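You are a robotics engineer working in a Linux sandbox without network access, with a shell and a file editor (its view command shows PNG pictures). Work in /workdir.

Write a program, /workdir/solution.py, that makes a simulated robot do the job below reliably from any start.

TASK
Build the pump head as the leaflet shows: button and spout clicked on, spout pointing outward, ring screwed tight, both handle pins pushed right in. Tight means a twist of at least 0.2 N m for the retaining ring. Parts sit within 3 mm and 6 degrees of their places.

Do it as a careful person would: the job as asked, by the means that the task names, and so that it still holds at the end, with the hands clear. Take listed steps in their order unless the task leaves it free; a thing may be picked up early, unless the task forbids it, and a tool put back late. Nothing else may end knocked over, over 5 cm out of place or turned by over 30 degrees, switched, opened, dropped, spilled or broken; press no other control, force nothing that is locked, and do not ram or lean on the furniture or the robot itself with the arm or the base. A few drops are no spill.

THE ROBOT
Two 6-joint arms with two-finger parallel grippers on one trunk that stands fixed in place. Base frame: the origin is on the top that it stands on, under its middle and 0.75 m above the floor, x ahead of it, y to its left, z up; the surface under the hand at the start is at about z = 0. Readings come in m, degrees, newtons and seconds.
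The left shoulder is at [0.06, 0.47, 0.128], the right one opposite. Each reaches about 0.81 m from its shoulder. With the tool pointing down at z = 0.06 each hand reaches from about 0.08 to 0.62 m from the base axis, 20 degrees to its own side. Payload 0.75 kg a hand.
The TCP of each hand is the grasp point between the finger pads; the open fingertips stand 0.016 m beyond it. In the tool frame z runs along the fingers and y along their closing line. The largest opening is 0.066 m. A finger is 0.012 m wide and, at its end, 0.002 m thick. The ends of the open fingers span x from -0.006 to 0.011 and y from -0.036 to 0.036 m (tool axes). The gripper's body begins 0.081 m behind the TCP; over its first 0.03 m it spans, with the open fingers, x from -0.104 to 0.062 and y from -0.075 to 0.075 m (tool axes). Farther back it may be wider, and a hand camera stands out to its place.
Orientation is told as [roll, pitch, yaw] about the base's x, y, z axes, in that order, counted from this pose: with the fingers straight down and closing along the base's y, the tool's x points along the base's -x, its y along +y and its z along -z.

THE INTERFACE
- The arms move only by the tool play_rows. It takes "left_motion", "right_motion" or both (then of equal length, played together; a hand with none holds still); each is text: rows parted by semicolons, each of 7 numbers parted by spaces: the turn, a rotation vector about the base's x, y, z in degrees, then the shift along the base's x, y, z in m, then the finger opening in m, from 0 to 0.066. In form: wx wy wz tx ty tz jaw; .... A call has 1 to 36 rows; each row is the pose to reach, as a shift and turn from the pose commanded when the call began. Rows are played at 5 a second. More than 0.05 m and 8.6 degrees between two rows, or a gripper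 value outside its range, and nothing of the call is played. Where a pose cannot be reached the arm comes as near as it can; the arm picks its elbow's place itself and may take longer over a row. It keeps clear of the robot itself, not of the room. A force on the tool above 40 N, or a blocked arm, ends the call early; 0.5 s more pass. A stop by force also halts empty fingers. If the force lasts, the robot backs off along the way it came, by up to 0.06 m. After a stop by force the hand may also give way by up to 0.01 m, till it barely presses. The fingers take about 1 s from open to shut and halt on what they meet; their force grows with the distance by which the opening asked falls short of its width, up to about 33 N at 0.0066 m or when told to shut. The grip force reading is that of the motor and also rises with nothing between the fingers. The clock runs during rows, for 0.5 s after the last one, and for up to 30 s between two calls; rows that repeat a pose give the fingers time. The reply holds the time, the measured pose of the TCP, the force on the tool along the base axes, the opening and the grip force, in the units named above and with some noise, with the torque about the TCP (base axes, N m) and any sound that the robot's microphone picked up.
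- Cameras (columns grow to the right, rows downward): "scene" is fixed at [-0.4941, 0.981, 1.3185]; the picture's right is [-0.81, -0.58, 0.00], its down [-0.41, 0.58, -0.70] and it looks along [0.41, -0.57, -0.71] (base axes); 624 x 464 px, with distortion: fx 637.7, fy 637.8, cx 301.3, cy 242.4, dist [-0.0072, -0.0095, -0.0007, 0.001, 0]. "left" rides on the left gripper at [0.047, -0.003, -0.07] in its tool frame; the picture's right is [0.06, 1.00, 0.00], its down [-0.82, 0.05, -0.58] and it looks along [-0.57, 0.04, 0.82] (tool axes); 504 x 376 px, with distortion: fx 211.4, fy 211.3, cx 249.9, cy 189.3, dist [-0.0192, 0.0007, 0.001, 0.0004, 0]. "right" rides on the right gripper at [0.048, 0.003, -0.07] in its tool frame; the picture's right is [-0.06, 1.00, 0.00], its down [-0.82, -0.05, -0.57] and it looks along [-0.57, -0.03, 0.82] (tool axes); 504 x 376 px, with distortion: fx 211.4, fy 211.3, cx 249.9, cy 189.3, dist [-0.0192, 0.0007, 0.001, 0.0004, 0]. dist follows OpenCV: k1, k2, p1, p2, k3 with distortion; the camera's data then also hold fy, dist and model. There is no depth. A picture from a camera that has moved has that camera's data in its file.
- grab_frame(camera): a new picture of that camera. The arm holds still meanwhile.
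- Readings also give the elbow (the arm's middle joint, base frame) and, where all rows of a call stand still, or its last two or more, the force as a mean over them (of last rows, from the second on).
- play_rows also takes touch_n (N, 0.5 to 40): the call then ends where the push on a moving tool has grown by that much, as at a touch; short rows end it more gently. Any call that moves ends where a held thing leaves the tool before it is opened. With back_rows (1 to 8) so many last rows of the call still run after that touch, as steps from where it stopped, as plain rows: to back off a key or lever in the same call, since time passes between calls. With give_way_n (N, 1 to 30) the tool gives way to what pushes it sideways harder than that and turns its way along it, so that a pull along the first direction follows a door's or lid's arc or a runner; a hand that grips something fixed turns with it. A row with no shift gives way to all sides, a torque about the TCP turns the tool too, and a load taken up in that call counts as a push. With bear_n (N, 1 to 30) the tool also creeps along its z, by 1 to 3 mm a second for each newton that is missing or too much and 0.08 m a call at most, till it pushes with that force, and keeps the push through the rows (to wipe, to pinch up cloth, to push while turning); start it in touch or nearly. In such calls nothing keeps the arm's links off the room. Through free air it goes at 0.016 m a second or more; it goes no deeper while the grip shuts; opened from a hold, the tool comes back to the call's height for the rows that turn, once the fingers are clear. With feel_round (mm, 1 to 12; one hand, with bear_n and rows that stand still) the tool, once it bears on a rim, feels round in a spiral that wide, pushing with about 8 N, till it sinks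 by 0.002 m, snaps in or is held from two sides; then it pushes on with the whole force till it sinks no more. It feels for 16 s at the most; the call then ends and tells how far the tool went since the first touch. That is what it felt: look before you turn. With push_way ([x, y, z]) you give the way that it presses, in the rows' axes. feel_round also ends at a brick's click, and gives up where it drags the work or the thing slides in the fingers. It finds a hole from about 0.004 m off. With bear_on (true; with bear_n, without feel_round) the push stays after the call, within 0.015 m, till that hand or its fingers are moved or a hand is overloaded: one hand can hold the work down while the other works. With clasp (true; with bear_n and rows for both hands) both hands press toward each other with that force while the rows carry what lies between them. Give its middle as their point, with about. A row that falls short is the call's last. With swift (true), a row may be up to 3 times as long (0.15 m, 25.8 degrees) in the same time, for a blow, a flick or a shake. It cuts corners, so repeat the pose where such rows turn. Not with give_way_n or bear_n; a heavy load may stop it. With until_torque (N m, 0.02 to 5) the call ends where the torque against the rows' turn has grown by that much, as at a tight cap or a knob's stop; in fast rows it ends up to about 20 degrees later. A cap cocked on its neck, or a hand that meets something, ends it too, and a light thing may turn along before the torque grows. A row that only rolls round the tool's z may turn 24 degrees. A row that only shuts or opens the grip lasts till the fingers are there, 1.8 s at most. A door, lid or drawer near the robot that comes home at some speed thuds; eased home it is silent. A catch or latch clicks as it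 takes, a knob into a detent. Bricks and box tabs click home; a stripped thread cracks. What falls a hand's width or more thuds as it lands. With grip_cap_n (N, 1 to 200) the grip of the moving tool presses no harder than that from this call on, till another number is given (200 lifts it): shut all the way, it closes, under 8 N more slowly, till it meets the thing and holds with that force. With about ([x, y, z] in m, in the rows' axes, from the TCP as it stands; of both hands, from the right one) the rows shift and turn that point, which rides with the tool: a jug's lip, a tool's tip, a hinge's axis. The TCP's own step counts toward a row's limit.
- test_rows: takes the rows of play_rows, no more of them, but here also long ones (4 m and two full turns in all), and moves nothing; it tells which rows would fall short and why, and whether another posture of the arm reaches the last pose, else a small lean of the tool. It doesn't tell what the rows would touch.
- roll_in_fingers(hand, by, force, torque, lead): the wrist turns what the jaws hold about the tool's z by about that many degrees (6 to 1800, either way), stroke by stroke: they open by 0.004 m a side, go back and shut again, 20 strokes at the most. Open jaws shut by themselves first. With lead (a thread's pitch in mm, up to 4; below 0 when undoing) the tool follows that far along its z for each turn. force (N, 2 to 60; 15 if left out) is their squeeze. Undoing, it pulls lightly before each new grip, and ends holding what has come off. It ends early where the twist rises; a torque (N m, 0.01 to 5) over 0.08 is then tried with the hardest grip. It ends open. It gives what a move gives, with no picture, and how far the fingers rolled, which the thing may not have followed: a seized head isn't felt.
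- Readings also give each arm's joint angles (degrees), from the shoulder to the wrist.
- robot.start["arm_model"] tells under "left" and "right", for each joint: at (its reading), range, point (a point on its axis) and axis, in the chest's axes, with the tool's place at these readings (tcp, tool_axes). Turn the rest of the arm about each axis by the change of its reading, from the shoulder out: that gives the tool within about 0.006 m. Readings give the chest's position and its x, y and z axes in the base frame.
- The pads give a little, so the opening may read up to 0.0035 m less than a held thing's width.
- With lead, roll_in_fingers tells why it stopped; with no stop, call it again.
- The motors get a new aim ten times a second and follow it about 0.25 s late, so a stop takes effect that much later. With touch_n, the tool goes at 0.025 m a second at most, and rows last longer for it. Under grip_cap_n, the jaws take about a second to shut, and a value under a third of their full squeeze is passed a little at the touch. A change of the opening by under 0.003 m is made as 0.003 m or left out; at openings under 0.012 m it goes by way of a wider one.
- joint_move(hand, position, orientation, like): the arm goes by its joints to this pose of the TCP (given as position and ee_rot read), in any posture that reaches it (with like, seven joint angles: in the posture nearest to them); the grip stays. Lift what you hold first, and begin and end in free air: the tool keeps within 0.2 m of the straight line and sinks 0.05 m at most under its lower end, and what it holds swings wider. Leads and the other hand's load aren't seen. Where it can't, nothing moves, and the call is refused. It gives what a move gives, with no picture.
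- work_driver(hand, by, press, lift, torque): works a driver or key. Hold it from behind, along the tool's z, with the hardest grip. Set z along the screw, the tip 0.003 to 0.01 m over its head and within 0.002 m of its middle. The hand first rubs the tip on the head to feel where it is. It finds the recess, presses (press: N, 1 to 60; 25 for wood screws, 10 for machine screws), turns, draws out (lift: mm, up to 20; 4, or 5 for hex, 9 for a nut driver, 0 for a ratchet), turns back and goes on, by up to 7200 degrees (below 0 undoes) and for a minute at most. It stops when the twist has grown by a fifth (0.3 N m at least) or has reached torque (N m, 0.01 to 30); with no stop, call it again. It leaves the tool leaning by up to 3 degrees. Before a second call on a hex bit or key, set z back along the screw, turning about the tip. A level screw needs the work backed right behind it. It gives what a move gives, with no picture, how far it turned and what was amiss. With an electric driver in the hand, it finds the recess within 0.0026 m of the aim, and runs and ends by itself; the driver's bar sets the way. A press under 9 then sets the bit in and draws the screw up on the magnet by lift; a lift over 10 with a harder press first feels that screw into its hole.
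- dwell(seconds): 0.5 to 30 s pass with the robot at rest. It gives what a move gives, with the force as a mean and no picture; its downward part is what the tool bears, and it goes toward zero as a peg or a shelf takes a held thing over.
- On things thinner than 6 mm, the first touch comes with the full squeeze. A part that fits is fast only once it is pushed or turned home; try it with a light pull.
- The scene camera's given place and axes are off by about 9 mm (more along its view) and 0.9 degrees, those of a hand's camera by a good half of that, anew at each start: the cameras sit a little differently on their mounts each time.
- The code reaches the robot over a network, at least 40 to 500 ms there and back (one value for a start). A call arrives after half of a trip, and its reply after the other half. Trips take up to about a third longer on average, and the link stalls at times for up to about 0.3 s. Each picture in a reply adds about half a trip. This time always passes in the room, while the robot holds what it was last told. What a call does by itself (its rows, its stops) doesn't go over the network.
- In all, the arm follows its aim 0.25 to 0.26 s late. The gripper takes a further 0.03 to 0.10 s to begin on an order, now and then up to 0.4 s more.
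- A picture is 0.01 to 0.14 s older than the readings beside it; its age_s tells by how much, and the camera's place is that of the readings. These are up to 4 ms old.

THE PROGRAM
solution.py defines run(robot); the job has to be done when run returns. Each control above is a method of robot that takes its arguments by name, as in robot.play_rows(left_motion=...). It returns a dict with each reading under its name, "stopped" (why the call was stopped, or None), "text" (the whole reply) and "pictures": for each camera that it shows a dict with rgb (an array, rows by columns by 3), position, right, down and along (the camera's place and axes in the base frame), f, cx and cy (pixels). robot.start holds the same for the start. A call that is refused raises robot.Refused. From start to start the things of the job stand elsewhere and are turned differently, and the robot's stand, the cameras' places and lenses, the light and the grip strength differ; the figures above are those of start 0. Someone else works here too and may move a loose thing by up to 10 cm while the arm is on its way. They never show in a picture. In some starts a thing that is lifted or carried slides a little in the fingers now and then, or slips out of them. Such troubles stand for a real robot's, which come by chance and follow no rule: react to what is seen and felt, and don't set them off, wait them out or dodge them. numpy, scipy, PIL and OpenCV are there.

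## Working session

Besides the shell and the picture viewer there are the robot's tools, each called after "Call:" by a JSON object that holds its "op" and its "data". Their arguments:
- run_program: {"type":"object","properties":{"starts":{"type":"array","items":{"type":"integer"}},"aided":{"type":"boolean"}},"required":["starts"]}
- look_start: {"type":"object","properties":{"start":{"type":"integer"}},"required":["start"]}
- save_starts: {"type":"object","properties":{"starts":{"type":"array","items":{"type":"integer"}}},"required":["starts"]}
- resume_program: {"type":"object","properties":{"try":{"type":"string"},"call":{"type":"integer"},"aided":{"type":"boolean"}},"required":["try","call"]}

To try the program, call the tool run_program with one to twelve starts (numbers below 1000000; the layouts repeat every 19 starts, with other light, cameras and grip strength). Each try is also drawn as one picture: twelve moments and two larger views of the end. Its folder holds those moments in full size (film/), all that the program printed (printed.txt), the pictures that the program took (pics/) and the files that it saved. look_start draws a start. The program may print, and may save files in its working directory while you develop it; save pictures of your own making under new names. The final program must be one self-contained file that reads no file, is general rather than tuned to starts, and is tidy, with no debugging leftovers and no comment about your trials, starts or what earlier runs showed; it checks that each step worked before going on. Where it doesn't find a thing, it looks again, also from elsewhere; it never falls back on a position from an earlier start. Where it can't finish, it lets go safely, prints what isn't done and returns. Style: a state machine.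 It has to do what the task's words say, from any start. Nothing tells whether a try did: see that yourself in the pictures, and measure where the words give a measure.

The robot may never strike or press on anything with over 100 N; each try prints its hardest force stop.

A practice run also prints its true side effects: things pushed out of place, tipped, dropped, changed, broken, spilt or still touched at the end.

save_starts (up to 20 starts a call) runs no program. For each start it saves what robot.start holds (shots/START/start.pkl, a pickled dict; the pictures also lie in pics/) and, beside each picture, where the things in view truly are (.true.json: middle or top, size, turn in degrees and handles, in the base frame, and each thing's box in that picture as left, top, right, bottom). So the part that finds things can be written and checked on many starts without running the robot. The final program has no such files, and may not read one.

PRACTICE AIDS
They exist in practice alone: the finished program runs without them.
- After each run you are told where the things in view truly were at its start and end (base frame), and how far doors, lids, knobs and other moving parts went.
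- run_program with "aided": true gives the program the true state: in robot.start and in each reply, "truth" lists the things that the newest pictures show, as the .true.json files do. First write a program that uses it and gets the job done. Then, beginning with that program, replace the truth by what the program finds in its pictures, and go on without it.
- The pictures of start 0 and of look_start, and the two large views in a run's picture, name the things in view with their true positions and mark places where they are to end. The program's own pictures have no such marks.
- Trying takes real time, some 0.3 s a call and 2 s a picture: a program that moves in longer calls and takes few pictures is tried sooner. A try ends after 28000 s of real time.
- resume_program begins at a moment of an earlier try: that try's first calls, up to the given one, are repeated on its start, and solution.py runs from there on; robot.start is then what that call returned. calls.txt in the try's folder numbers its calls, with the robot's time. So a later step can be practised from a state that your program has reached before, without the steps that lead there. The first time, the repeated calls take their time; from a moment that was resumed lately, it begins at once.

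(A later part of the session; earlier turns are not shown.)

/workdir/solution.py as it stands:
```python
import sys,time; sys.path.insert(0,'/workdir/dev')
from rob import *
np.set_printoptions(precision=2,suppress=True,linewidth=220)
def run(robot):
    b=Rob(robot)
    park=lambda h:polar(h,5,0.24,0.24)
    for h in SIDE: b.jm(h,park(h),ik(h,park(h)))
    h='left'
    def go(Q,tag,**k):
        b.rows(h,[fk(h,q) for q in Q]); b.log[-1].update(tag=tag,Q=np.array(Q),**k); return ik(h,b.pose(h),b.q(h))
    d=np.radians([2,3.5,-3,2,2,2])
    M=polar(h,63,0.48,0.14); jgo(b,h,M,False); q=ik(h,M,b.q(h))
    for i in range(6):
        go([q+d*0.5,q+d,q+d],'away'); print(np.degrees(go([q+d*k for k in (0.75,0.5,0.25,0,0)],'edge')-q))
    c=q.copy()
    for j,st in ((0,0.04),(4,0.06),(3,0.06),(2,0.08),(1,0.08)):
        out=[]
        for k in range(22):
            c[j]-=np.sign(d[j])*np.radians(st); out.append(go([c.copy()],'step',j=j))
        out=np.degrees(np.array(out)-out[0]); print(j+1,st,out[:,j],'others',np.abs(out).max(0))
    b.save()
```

```bash
cd /workdir && ls -la . src dev && wc -l src/* dev/*.py
```

```text
.:
total 52
drwxr-xr-x  9 agent agent 4096 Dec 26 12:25 .
drwxr-xr-x 22 root  root  4096 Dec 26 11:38 ..
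-rw-r--r--  1 agent agent  320 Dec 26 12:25 build.py
drwxr-xr-x  3 agent agent 4096 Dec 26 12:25 dev
drwxr-xr-x  2 agent agent 4096 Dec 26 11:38 pics
drwxr-xr-x 37 agent agent 4096 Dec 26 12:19 runs
drwxr-xr-x 21 agent agent 4096 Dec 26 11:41 shots
-rw-r--r--  1 agent agent  814 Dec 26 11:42 show_all.py
-rw-r--r--  1 agent agent  949 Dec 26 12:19 solution.py
drwxr-xr-x  2 agent agent 4096 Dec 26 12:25 src
drwxr-xr-x  3 agent agent 4096 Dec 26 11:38 start0
drwxr-xr-x  2 agent agent 4096 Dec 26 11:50 v

dev:
total 216
drwxr-xr-x 3 agent agent  4096 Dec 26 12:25 .
drwxr-xr-x 9 agent agent  4096 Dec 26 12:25 ..
drwxr-xr-x 2 agent agent  4096 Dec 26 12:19 __pycache__
-rw-r--r-- 1 agent agent  1298 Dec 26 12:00 cal.py
-rw-r--r-- 1 agent agent 22571 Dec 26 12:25 core.py
-rw-r--r-- 1 agent agent  2290 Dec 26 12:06 cover.py
-rw-r--r-- 1 agent agent  1168 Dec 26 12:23 crops.py
-rw-r--r-- 1 agent agent   141 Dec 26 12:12 data.py
-rw-r--r-- 1 agent agent  1086 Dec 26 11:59 fing0.py
-rw-r--r-- 1 agent agent  2885 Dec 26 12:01 fing1.py
-rw-r--r-- 1 agent agent 79968 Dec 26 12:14 fric.npy
-rw-r--r-- 1 agent agent  1480 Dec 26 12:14 fric.py
-rw-r--r-- 1 agent agent   564 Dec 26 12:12 fric0.py
-rw-r--r-- 1 agent agent   801 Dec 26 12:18 fric2.py
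-rw-r--r-- 1 agent agent  1719 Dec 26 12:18 fric3.py
-rw-r--r-- 1 agent agent  1217 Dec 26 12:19 fric4.py
-rw-r--r-- 1 agent agent   499 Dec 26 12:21 fric5.py
-rw-r--r-- 1 agent agent  1148 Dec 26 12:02 hand.py
-rw-r--r-- 1 agent agent   908 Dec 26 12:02 hous.pkl
-rw-r--r-- 1 agent agent  2702 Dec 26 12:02 hous1.py
-rw-r--r-- 1 agent agent  1784 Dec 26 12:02 hous2.py
-rw-r--r-- 1 agent agent  3171 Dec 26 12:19 kin.py
-rw-r--r-- 1 agent agent  3523 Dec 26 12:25 models.py
-rw-r--r-- 1 agent agent   462 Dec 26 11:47 mont.py
-rw-r--r-- 1 agent agent  4236 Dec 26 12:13 rob.py
-rw-r--r-- 1 agent agent  1370 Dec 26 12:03 tray0.py
-rw-r--r-- 1 agent agent 10530 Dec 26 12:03 vis.py

src:
total 44
drwxr-xr-x 2 agent agent 4096 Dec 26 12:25 .
drwxr-xr-x 9 agent agent 4096 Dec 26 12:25 ..
-rw-r--r-- 1 agent agent  359 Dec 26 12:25 00_head.py
-rw-r--r-- 1 agent agent 1910 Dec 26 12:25 10_poses.py
-rw-r--r-- 1 agent agent 4075 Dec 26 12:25 20_mesh.py
-rw-r--r-- 1 agent agent  754 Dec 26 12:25 30_models.py
-rw-r--r-- 1 agent agent 6537 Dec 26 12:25 40_views.py
-rw-r--r-- 1 agent agent 6223 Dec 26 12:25 50_fit.py
-rw-r--r-- 1 agent agent 2701 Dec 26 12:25 60_kinematics.py
   14 src/00_head.py
   68 src/10_poses.py
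   84 src/20_mesh.py
   17 src/30_models.py
  126 src/40_views.py
  134 src/50_fit.py
   56 src/60_kinematics.py
   20 dev/cal.py
  511 dev/core.py
   34 dev/cover.py
   19 dev/crops.py
    3 dev/data.py
   18 dev/fing0.py
   49 dev/fing1.py
   27 dev/fric.py
   10 dev/fric0.py
   12 dev/fric2.py
   25 dev/fric3.py
   18 dev/fric4.py
   10 dev/fric5.py
   20 dev/hand.py
   32 dev/hous1.py
   19 dev/hous2.py
   64 dev/kin.py
   43 dev/models.py
    9 dev/mont.py
   77 dev/rob.py
   15 dev/tray0.py
  184 dev/vis.py
 1718 total
```

```bash
cd /workdir && cat src/*.py && cat build.py
```

```text
"""Builds the pump head with two soft arms, guided by their hand cameras.

Poses are 4 x 4 matrices in the base frame, in metres. Models and offsets are written in millimetres.
"""
import itertools

import cv2
import numpy as np
from scipy.spatial.transform import Rotation

MM = 0.001
DEG = np.pi / 180
EX, EY, EZ = np.eye(3)
UNITS = np.repeat([MM, DEG], 3)
# ---------------------------------------------------------------------------------------------- poses

def unit(v):
    return v / np.maximum(np.linalg.norm(v, axis=-1, keepdims=True), 1e-12)


def exp_turn(v):
    return cv2.Rodrigues(np.array(v, float))[0]


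def log_turn(R):
    v = np.array([R[2, 1] - R[1, 2], R[0, 2] - R[2, 0], R[1, 0] - R[0, 1]]) / 2
    sin, cos = np.sqrt(v @ v), (R[0, 0] + R[1, 1] + R[2, 2] - 1) / 2
    if cos < -0.99:
        return Rotation.from_matrix(R).as_rotvec()
    return v * (np.arctan2(sin, cos) / sin if sin > 1e-12 else 1)


def pose(R=np.eye(3), p=(0, 0, 0)):
    M = np.eye(4)
    M[:3, :3], M[:3, 3] = R, p
    return M


def shift(x=0.0, y=0.0, z=0.0):
    """A shift given in millimetres."""
    return pose(p=(x * MM, y * MM, z * MM))


def turn(axis, degrees):
    return pose(exp_turn(axis * degrees * DEG))


def inverse(M):
    return pose(M[:3, :3].T, -M[:3, :3].T @ M[:3, 3])


def apply(M, points):
    return np.asarray(points) @ M[:3, :3].T + M[:3, 3]


def nudge(M, d):
    """The pose M shifted by d[:3] and turned about its own origin by the rotation vector d[3:]."""
    return pose(exp_turn(d[3:]) @ M[:3, :3], M[:3, 3] + d[:3])


def gap(A, B):
    """The nudge that takes pose B to pose A."""
    return np.concatenate([A[:3, 3] - B[:3, 3], log_turn(A[:3, :3] @ B[:3, :3].T)])


def heading(v):
    return np.arctan2(v[1], v[0]) / DEG


def angle(a, b):
    return np.arccos(np.clip(unit(a) @ unit(b), -1, 1)) / DEG


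def distance(A, B):
    """How far apart the origins of two poses are, in millimetres."""
    return np.linalg.norm(A[:3, 3] - B[:3, 3]) / MM


def grid(*spans):
    """All points of a regular grid about the origin; each span is (reach, step)."""
    axes = [np.arange(-int(reach / step), int(reach / step) + 1) * step for reach, step in spans]
    return np.stack(np.meshgrid(*axes, indexing='ij'), -1).reshape(-1, len(spans))
# --------------------------------------------------------------------------------------------- meshes

def skin(loops):
    """A closed mesh (corners, triangles) over a stack of loops."""
    loops = np.asarray(loops, float)
    m, n = loops.shape[:2]
    i, j = np.meshgrid(np.arange(m - 1), np.arange(n), indexing='ij')
    a, b, k = (i * n + j).ravel(), (i * n + (j + 1) % n).ravel(), np.arange(1, n - 1)
    faces = [np.c_[a, b, b + n], np.c_[a, b + n, a + n], np.c_[0 * k, k + 1, k], np.c_[0 * k, k, k + 1] + (m - 1) * n]
    return loops.reshape(-1, 3), np.vstack(faces)


def circle(radius, n):
    a = np.arange(n) * 2 * np.pi / n
    return np.c_[np.cos(a), np.sin(a), 0 * a] * radius * (1 + (np.pi / n) ** 2 / 3)


def lathe(profile, n=24, at=(0, 0, 0), about=np.eye(4)):
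    """A solid of revolution; the profile lists (radius, height) from the bottom round the outside."""
    corners, faces = skin([circle(r, n) + [0, 0, z] for r, z in profile])
    return corners @ about[:3, :3].T + at, faces


def hoop(profile, n=32):
    corners, faces = lathe(profile + profile[:1], n)
    return corners[:-n], faces[:-2 * (n - 2)] % (len(corners) - n)


def box(x0, x1, y0, y1, z0, z1):
    (x0, x1), (y0, y1) = sorted((x0, x1)), sorted((y0, y1))
    return skin([[(x0, y0, z), (x1, y0, z), (x1, y1, z), (x0, y1, z)] for z in (z0, z1)])


def sweep(path, section, side):
    """A section carried along a path, with its second axis kept along side."""
    path = np.asarray(path, float)
    d = unit(np.diff(path, axis=0))
    along = unit(np.vstack([d[:1], d[:-1] + d[1:], d[-1:]]))
    across = np.cross(side, along) / np.sum(along * np.vstack([d, d[-1:]]), 1)[:, None]
    return skin([p + np.outer(section[:, 0], a) + np.outer(section[:, 1], side) for p, a in zip(path, across)])


def arc(centre, radius, start, end, n):
    a = np.linspace(start, end, n) * DEG
    return np.c_[np.cos(a), np.sin(a)] * radius + centre


class Shape:
    """Painted meshes with their convex edges and with points strewn over their surface."""

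    def __init__(self, **painted):
        pieces = [(PAINTS.index(paint), V, F) for paint, meshes in painted.items() for V, F in meshes]
        starts = np.cumsum([0] + [len(V) for _, V, _ in pieces])
        self.corners = np.vstack([V for _, V, _ in pieces]) * MM
        self.faces = np.vstack([F + start for (_, _, F), start in zip(pieces, starts)])
        self.paint = np.concatenate([np.full(len(F), paint) for paint, _, F in pieces])
        a, b, c = self.corners[self.faces].transpose(1, 0, 2)
        cross = np.cross(b - a, c - a)
        self.normals = unit(cross)
        self.centre = (self.corners.min(0) + self.corners.max(0)) / 2
        self.radius = np.linalg.norm(self.corners - self.centre, axis=1).max()

        edges = np.stack([self.faces, np.roll(self.faces, -1, 1)], 2).reshape(-1, 2)
        order = np.lexsort((edges[:, 0] < edges[:, 1], edges.max(1), edges.min(1)))
        edges, sides = edges[order][1::2], (order // 3).reshape(-1, 2)[:, ::-1]
        n1, n2 = self.normals[sides[:, 0]], self.normals[sides[:, 1]]
        cos = np.sum(n1 * n2, 1)
        convex = np.sum(np.cross(n1, n2) * (self.corners[edges[:, 1]] - self.corners[edges[:, 0]]), 1) > 0
        keep = convex & (cos < 0.9999)
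        self.edges, self.sides, self.sharp = edges[keep], sides[keep], cos[keep] < 0.5

        area = np.cumsum(np.linalg.norm(cross, axis=1))
        self.dot_face = np.searchsorted(area, (np.arange(400) + 0.5) * area[-1] / 400)
        u, v = (np.arange(400)[:, None] * [0.7548777, 0.5698403] % 1).T
        weights = np.c_[1 - np.sqrt(u), np.sqrt(u) * (1 - v), np.sqrt(u) * v]
        self.dots = np.einsum('ij,ijk->ik', weights, self.corners[self.faces[self.dot_face]])

    def triangles(self, M):
        return apply(M, self.corners)[self.faces]

    def on_edges(self, edge, t):
        """Points at the fractions t of the given edges, and the edges' directions."""
        a, b = self.corners[self.edges[edge, 0]], self.corners[self.edges[edge, 1]]
        return a + t[:, None] * (b - a), unit(b - a)
# --------------------------------------------------------------------------------------------- models

PAINTS = ['black', 'slate', 'grey', 'white', 'steel', 'red', 'orange', 'yellow', 'green']


def finger(side):
    """A finger in the tool's frame when the grip is shut."""
    loops = []
    for z, bulge in ((-80, 0), (-60, 5), (-53, 7), (-47, 6), (-41, 3.2), (-37, 0), (16, 0)):
        d = 16 - z
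        far, near, outer = -1.9 - 0.36 * min(d, 72), 7.9 + 0.2 * min(d, 72) + bulge, 2 + 0.43 * min(d, 60)
        loop = np.array([(far, 0.1 * d, z), (near, 0.12 * d, z), (near, outer, z), (far, outer, z)])
        loops.append((loop * [1, side, 1])[::side])
    return Shape(black=[skin(loops)])


FINGERS = {side: finger(side) for side in (1, -1)}
# ------------------------------------------------------------------------------------------- pictures

def ramp(x, low, high):
    return np.clip((x - low) / (high - low), 0, 1)


def camera_pose(picture):
    u, _, v = np.linalg.svd(np.array([picture['right'], picture['down'], picture['along']]).T)
    return pose(u @ v, picture['position'])


class View:
    """One picture of a hand camera: its lens, its edges and what covers it."""

    def __init__(self, picture):
        self.rgb = picture['rgb']
        self.size = np.array(self.rgb.shape[1::-1])
        self.focal = np.array([picture['f'], picture.get('fy', picture['f'])])
        self.middle = np.array([picture['cx'], picture['cy']])
        self.dist = np.array(picture.get('dist', np.zeros(5)), float)
        self.covers = np.zeros((0, 3, 3))
        self.cache = {}

    def kept(self, key, make):
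        if key not in self.cache:
            self.cache[key] = make()
        return self.cache[key]

    def project(self, points):
        x = points[..., :2] / np.maximum(points[..., 2:], 1e-4)
        r2 = np.minimum(x[..., :1] ** 2 + x[..., 1:] ** 2, 4)
        k1, k2, p1, p2, k3 = self.dist
        x = x * (1 + r2 * (k1 + r2 * (k2 + r2 * k3)) + 2 * (x[..., :1] * p2 + x[..., 1:] * p1)) + r2 * [p2, p1]
        return x * self.focal + self.middle

    def rays(self, uv):
        x = np.concatenate([(uv - self.middle) / self.focal, np.ones(uv.shape[:-1] + (1,))], -1)
        for _ in range(4):
            x[..., :2] += (uv - self.project(x)) / self.focal
        return x

    def inside(self, uv):
        return ((uv > 3) & (uv < self.size - 4)).all(-1)

    def slopes(self):
        """The colour gradients along the columns and the rows, and their usual size on plain ground."""
        def make():
            g = np.sqrt(cv2.GaussianBlur(self.rgb.astype(np.float32), (0, 0), 0.7) + 4)
            gx, gy = cv2.Sobel(g, -1, 1, 0, scale=0.125), cv2.Sobel(g, -1, 0, 1, scale=0.125)
            return gx, gy, float(np.median(np.linalg.norm(gx[::4, ::4], axis=2)))
        return self.kept('slopes', make)

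    def edge_field(self, blur):
        """Edge direction (as a doubled angle) times edge strength, spread over blur pixels."""
        def make():
            gx, gy, noise = self.slopes()
            xx, yy, xy = (np.einsum('ijk,ijk->ij', a, b) for a, b in ((gx, gx), (gy, gy), (gx, gy)))
            field = np.dstack([xx - yy, 2 * xy]) / (xx + yy + (0.12 + 3 * noise) ** 2)[..., None]
            return cv2.GaussianBlur(field, (0, 0), blur) * (1 + 0.5 * blur) * self.free()[..., None]
        return self.kept(('edges', blur), make)

    def free(self):
        """1 where the hand does not cover the picture, else 0."""
        def make():
            mask = np.ones(self.rgb.shape[:2], np.uint8)
            for corners in self.project(self.covers[self.covers[..., 2].min(1) > 0.004]):
                cv2.fillConvexPoly(mask, np.clip(corners, -4000, 4000).round().astype(np.int32), 0)
            return cv2.erode(mask, np.ones((7, 7), np.uint8), borderValue=0, borderType=cv2.BORDER_CONSTANT)
        return self.kept('free', make)

    def edge_peaks(self, uv, normal, reach):
        """Offsets and strengths of the edges that cross the normals within reach pixels of uv."""
        gx, gy, noise = self.slopes()
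        steps = np.arange(-reach - 1, reach + 1.01, 0.5)
        at = uv[:, None] + steps[:, None] * normal[:, None]
        gx, gy, nx, ny = sample(gx, at), sample(gy, at), normal[:, 0, None, None], normal[:, 1, None, None]
        across = cv2.GaussianBlur(np.linalg.norm(gx * nx + gy * ny, axis=2), (3, 1), 0)
        along = np.linalg.norm(gx * ny - gy * nx, axis=2)
        a, b, c = across[:, :-2], across[:, 1:-1], across[:, 2:]
        offset = steps[1:-1] + 0.25 * (a - c) / np.minimum(a - 2 * b + c, -1e-6)
        strength = np.maximum(b - 0.7 * along[:, 1:-1] - 1.5 * noise, 0) * ((b >= a) & (b > c))
        return np.where(strength > 0, offset, 0), strength / (strength + 0.15 + 2 * noise)

    def normals(self, points, directions):
        """Where camera-frame edge points lie in the picture, and the edges' normals there."""
        uv = self.project(points)
        d = unit(self.project(points + 1e-4 * directions) - uv)
        return uv, np.stack([d[..., 1], -d[..., 0]], -1)

    def shows(self, points, triangles, slack=1.2 * MM):
        """Which camera-frame points are in the picture and behind neither the hand nor the triangles."""
        a, b, c = np.vstack([self.covers] + triangles).transpose(1, 0, 2)
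        normal = np.cross(b - a, c - a)
        depth = np.sum(normal * a, 1)
        a, b, c, normal, depth = (x[depth < 0].astype(np.float32) for x in (a, b, c, normal, depth))
        near = (points - slack * unit(points)).astype(np.float32)
        behind = near @ normal.T < depth
        for p, q in ((a, b), (b, c), (c, a)):
            behind &= near @ np.cross(p, q).T <= 0
        return (points[:, 2] > 0.015) & self.inside(self.project(points)) & ~behind.any(1)

    def outline(self, shape, M, others=(), spacing=2.5):
        """The visible edge points of a shape at camera-frame pose M: edge, place on it, whether on a contour."""
        corners = apply(M, shape.corners)
        front = np.sum(shape.normals * (inverse(M)[:3, 3] - shape.corners[shape.faces[:, 0]]), 1)[shape.sides] > 0
        contour = front[:, 0] != front[:, 1]
        edge = np.flatnonzero((contour | front[:, 0] & shape.sharp) & (corners[shape.edges, 2].max(1) > 0.02))
        a, b = corners[shape.edges[edge, 0]], corners[shape.edges[edge, 1]]
        length = np.minimum(np.linalg.norm(self.project(a) - self.project(b), axis=1), 500) / spacing
        ends = np.r_[0, np.cumsum(length)]
        at = np.arange(0.5, ends[-1], max(1, ends[-1] / 600))
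        k = np.searchsorted(ends, at) - 1
        t = (at - ends[k]) / length[k]
        seen = self.shows(a[k] + t[:, None] * (b - a)[k], [corners[shape.faces], *others])
        return edge[k[seen]], t[seen], contour[edge[k[seen]]]

    def support(self, points, directions, shifts, blur):
        """The mean edge evidence under camera-frame edge points for each camera-frame shift."""
        _, normal = self.normals(points, directions)
        field = sample(self.edge_field(blur), self.project(points + shifts[:, None]))
        nx, ny = normal.T
        return (field[..., 0] * (nx * nx - ny * ny) + field[..., 1] * 2 * nx * ny).mean(1)


def sample(image, uv):
    return cv2.remap(image, uv.astype(np.float32), None, cv2.INTER_LINEAR)
# ---------------------------------------------------------------------------- fitting models to edges

class Node:
    """A pose that an adjustment may change."""
    size = 6
    step = staticmethod(nudge)

    def __init__(self, value, free=True):
        self.value, self.free, self.spread = value.copy(), free, np.zeros((self.size, self.size))


class Numbers(Node):
    """Plain numbers that an adjustment may change."""
    step = staticmethod(np.add)

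    def __init__(self, values):
        self.size = len(values)
        super().__init__(np.array(values, float))


WORLD = Node(np.eye(4), free=False)


class Sight:
    """A shape, placed on a node by an offset, as one view shows it. With no weight it only covers others."""

    def __init__(self, view, shape, node, offset=np.eye(4), weight=1.0, camera=None, choose=None):
        self.view, self.shape, self.node, self.offset, self.weight = view, shape, node, offset, weight
        self.camera, self.choose = camera or view.camera, choose
        self.count, self.score = 0, 0.0

    def pose(self):
        return inverse(self.camera.value) @ self.node.value @ self.offset

    def trace(self, others, spacing=2.5):
        """Takes the edge points that should be visible now; returns their directions."""
        self.edge, self.t, contour = self.view.outline(self.shape, self.pose(), others, spacing)
        self.points, directions = self.shape.on_edges(self.edge, self.t)
        self.trust = np.where(contour, 1, 0.4)
        if self.choose:
            self.trust = self.trust * self.choose(self.points, contour)
        self.count = self.trust.sum()
        return directions

    def search(self, others, reach):
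        M, directions = self.pose(), self.trace(others)
        if self.count:
            self.uv, self.normal = self.view.normals(apply(M, self.points), directions @ M[:3, :3].T)
            self.offsets, self.strengths = self.view.edge_peaks(self.uv, self.normal, reach)

    def equations(self, width):
        """Slopes, misses and weights of the edge points, each matched with its likeliest edge."""
        P = apply(self.pose(), self.points)
        misses = self.offsets - np.sum((self.view.project(P) - self.uv) * self.normal, 1)[:, None]
        liking = self.strengths / (1 + (misses / width) ** 2)
        best = np.arange(len(P)), liking.argmax(1)
        miss = misses[best]
        weight = self.weight * self.trust * liking[best] / (1 + (miss / width) ** 2) / (1 + width ** 2)
        self.score = float(self.trust @ (self.strengths[best] * np.exp(-0.8 * miss ** 2)) / self.count)
        n = self.normal * self.view.focal
        pull = np.c_[n, -np.sum(n * P[:, :2], 1) / P[:, 2]] / P[:, 2:] @ self.camera.value[:3, :3].T
        world = apply(self.camera.value, P)
        slopes = [sign * np.c_[pull, np.cross(world - node.value[:3, 3], pull)]
                  for node, sign in ((self.node, 1), (self.camera, -1)) if node.free]
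        return np.hstack(slopes) if slopes else np.zeros((len(P), 0)), miss, weight


class Tie:
    """Something known beforehand: misses(), in standard deviations, should be small."""

    def __init__(self, nodes, misses):
        self.nodes, self.misses = [node for node in nodes if node.free], misses

    def slopes(self):
        now, columns = self.misses(), []
        for node in self.nodes:
            value = node.value
            for step in np.eye(node.size) * 1e-6:
                node.value = node.step(value, step)
                columns.append((now - self.misses()) / 1e-6)
            node.value = value
        return np.array(columns).reshape(-1, len(now)).T


def tie(node, M, sigma, on=WORLD):
    """The node stands at pose M in the frame of another; sigma is in mm and degrees, in that frame's axes."""
    return Tie([node, on], lambda: gap(inverse(on.value) @ node.value, M) / (UNITS * sigma))


def adjust(sights, ties=(), reaches=(5, 3, 2)):
    """Moves all free nodes till the shapes' edges lie on the pictures' edges and the ties are kept."""
    nodes = [n for s in sights for n in (s.node, s.camera)] + [n for t in ties for n in t.nodes]
    nodes = [n for n in dict.fromkeys(nodes) if n.free]
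    ends = np.cumsum([0] + [n.size for n in nodes])
    place = {n: np.arange(start, start + n.size) for n, start in zip(nodes, ends)}

    def add(group, slopes, miss, weight):
        k = np.concatenate([place[n] for n in group if n.free] + [np.zeros(0, int)])
        normal[np.ix_(k, k)] += slopes.T @ (slopes * weight[:, None])
        right[k] += slopes.T @ (weight * miss)

    for reach in reaches:
        for sight, others in covering(sights):
            sight.search(others, reach)
        tie_slopes = [t.slopes() for t in ties]
        for width in np.maximum(reach * np.array([0.6, 0.35, 0.2, 0.2]), 0.5):
            normal, right = np.eye(ends[-1]) * 1e-3, np.zeros(ends[-1])
            for sight in sights:
                if sight.weight and sight.count:
                    add((sight.node, sight.camera), *sight.equations(width))
            for t, slopes in zip(ties, tie_slopes):
                add(t.nodes, slopes, t.misses(), np.ones(len(slopes)))
            step = np.linalg.solve(normal, right)
            for node in nodes:
                node.value = node.step(node.value, step[place[node]])
    spread = np.linalg.inv(normal)
    for node in nodes:
        node.spread = spread[np.ix_(place[node], place[node])]


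def covering(sights):
    """Each sight that has weight, with the triangles of the other shapes that may cover it in its view."""
    poses = [s.pose() for s in sights]
    centres = np.array([apply(M, s.shape.centre) for s, M in zip(sights, poses)])
    sizes = np.arcsin(np.minimum([s.shape.radius for s in sights] / np.linalg.norm(centres, axis=1), 1))
    near = np.arccos(np.clip(unit(centres) @ unit(centres).T, -1, 1)) < sizes + sizes[:, None]
    for sight, row in zip(sights, near):
        if sight.weight:
            yield sight, [s.shape.triangles(M) for s, M, close in zip(sights, poses, row)
                          if close and s.view is sight.view and s is not sight]


def mean_score(sights):
    return sum(s.score * s.count for s in sights) / (sum(s.count for s in sights) + 1e-9)
# ----------------------------------------------------------------------------------------- kinematics

SIDES = {'left': 1, 'right': -1}
SHOULDER = np.array([0.06, 0.47, 0.128])
UPPER_ARM, UPPER_BEND, FOREARM, HAND = 0.3059, 11.23 * DEG, 0.3, 0.1997
LOWEST = np.array([-60, -60, 20, -100, 12, -168]) * DEG
HIGHEST = np.array([75.3, 66, 160, 100, 122, 168]) * DEG     # the first joint is held up by the robot's body
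DOWN = pose(np.diag([-1.0, 1.0, -1.0]))


def about_y(a):
    c, s = np.cos(a), np.sin(a)
    return np.array([[c, 0, s], [0, 1, 0], [-s, 0, c]])


def about_z(a):
    c, s = np.cos(a), np.sin(a)
    return np.array([[c, -s, 0], [s, c, 0], [0, 0, 1]])


def forward(side, q):
    """The tool's pose at the joint angles q."""
    swing = about_z(-side * q[0])
    fore = swing @ about_y(q[1] + q[2])
    R = fore @ about_z(-side * q[3]) @ about_y(q[4]) @ about_z(-side * q[5])
    elbow = SHOULDER * [1, side, 1] + UPPER_ARM * swing @ about_y(q[1] + UPPER_BEND)[:, 2]
    return pose(R, elbow + FOREARM * fore[:, 2] + HAND * R[:, 2])


def backward(side, M):
    """The joint angles for the tool pose M with the elbow up and the wrist bent down, or None if out of reach."""
    wrist = M[:3, 3] - HAND * M[:3, 2] - SHOULDER * [1, side, 1]
    cos = (wrist @ wrist - UPPER_ARM ** 2 - FOREARM ** 2) / (2 * UPPER_ARM * FOREARM)
    if abs(cos) > 1:
        return None
    swing, bend = np.arctan2(wrist[1], wrist[0]), np.arccos(cos)
    lift = np.arctan2(np.hypot(*wrist[:2]), wrist[2]) - np.arctan2(FOREARM * np.sin(bend), UPPER_ARM + FOREARM * cos)
    W = (about_z(swing) @ about_y(lift + bend)).T @ M[:3, :3]
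    return np.array([-side * swing, lift - UPPER_BEND, bend + UPPER_BEND, -side * np.arctan2(W[1, 2], W[0, 2]),
                     np.arccos(np.clip(W[2, 2], -1, 1)), -side * np.arctan2(W[2, 1], -W[2, 0])])


def levers(q):
    """How hard gravity loads the shoulder, the elbow, the forearm's roll and the wrist; 1 is about the most."""
    upper, fore = np.sin(q[1] + UPPER_BEND), q[1] + q[2]
    hand = np.sin(fore) * np.cos(q[4]) + np.cos(fore) * np.sin(q[4]) * np.cos(q[3])
    elbow = 0.8 * np.sin(fore) + 0.2 * hand
    roll = -np.sin(fore) * np.sin(q[4]) * np.sin(q[3])
    wrist = np.sin(fore) * np.cos(q[4]) * np.cos(q[3]) + np.cos(fore) * np.sin(q[4])
    return np.array([0, 0.6 * upper + 0.45 * elbow, elbow, roll, wrist, 0])


def polar(side, swing, reach, height, twist=0, lean=0):
    """A tool pose told from the shoulder: swung toward the middle, leaning outward, twisted about itself."""
    outward = pose(p=SHOULDER * [1, side, 0]) @ turn(EZ, -side * swing) @ shift(reach, 0, height)
    return outward @ turn(EY, -lean) @ turn(EZ, side * twist) @ DOWN
import glob,sys
def text(upto='99'): return '\n\n\n'.join(open(f).read().strip('\n') for f in sorted(glob.glob('/workdir/src/*.py')) if f.split('/')[-1][:2]<=upto)+'\n'
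if __name__=='__main__':
    open('/workdir/dev/core.py','w').write(text())
    if 'final' in sys.argv: open('/workdir/solution.py','w').write(text())
```

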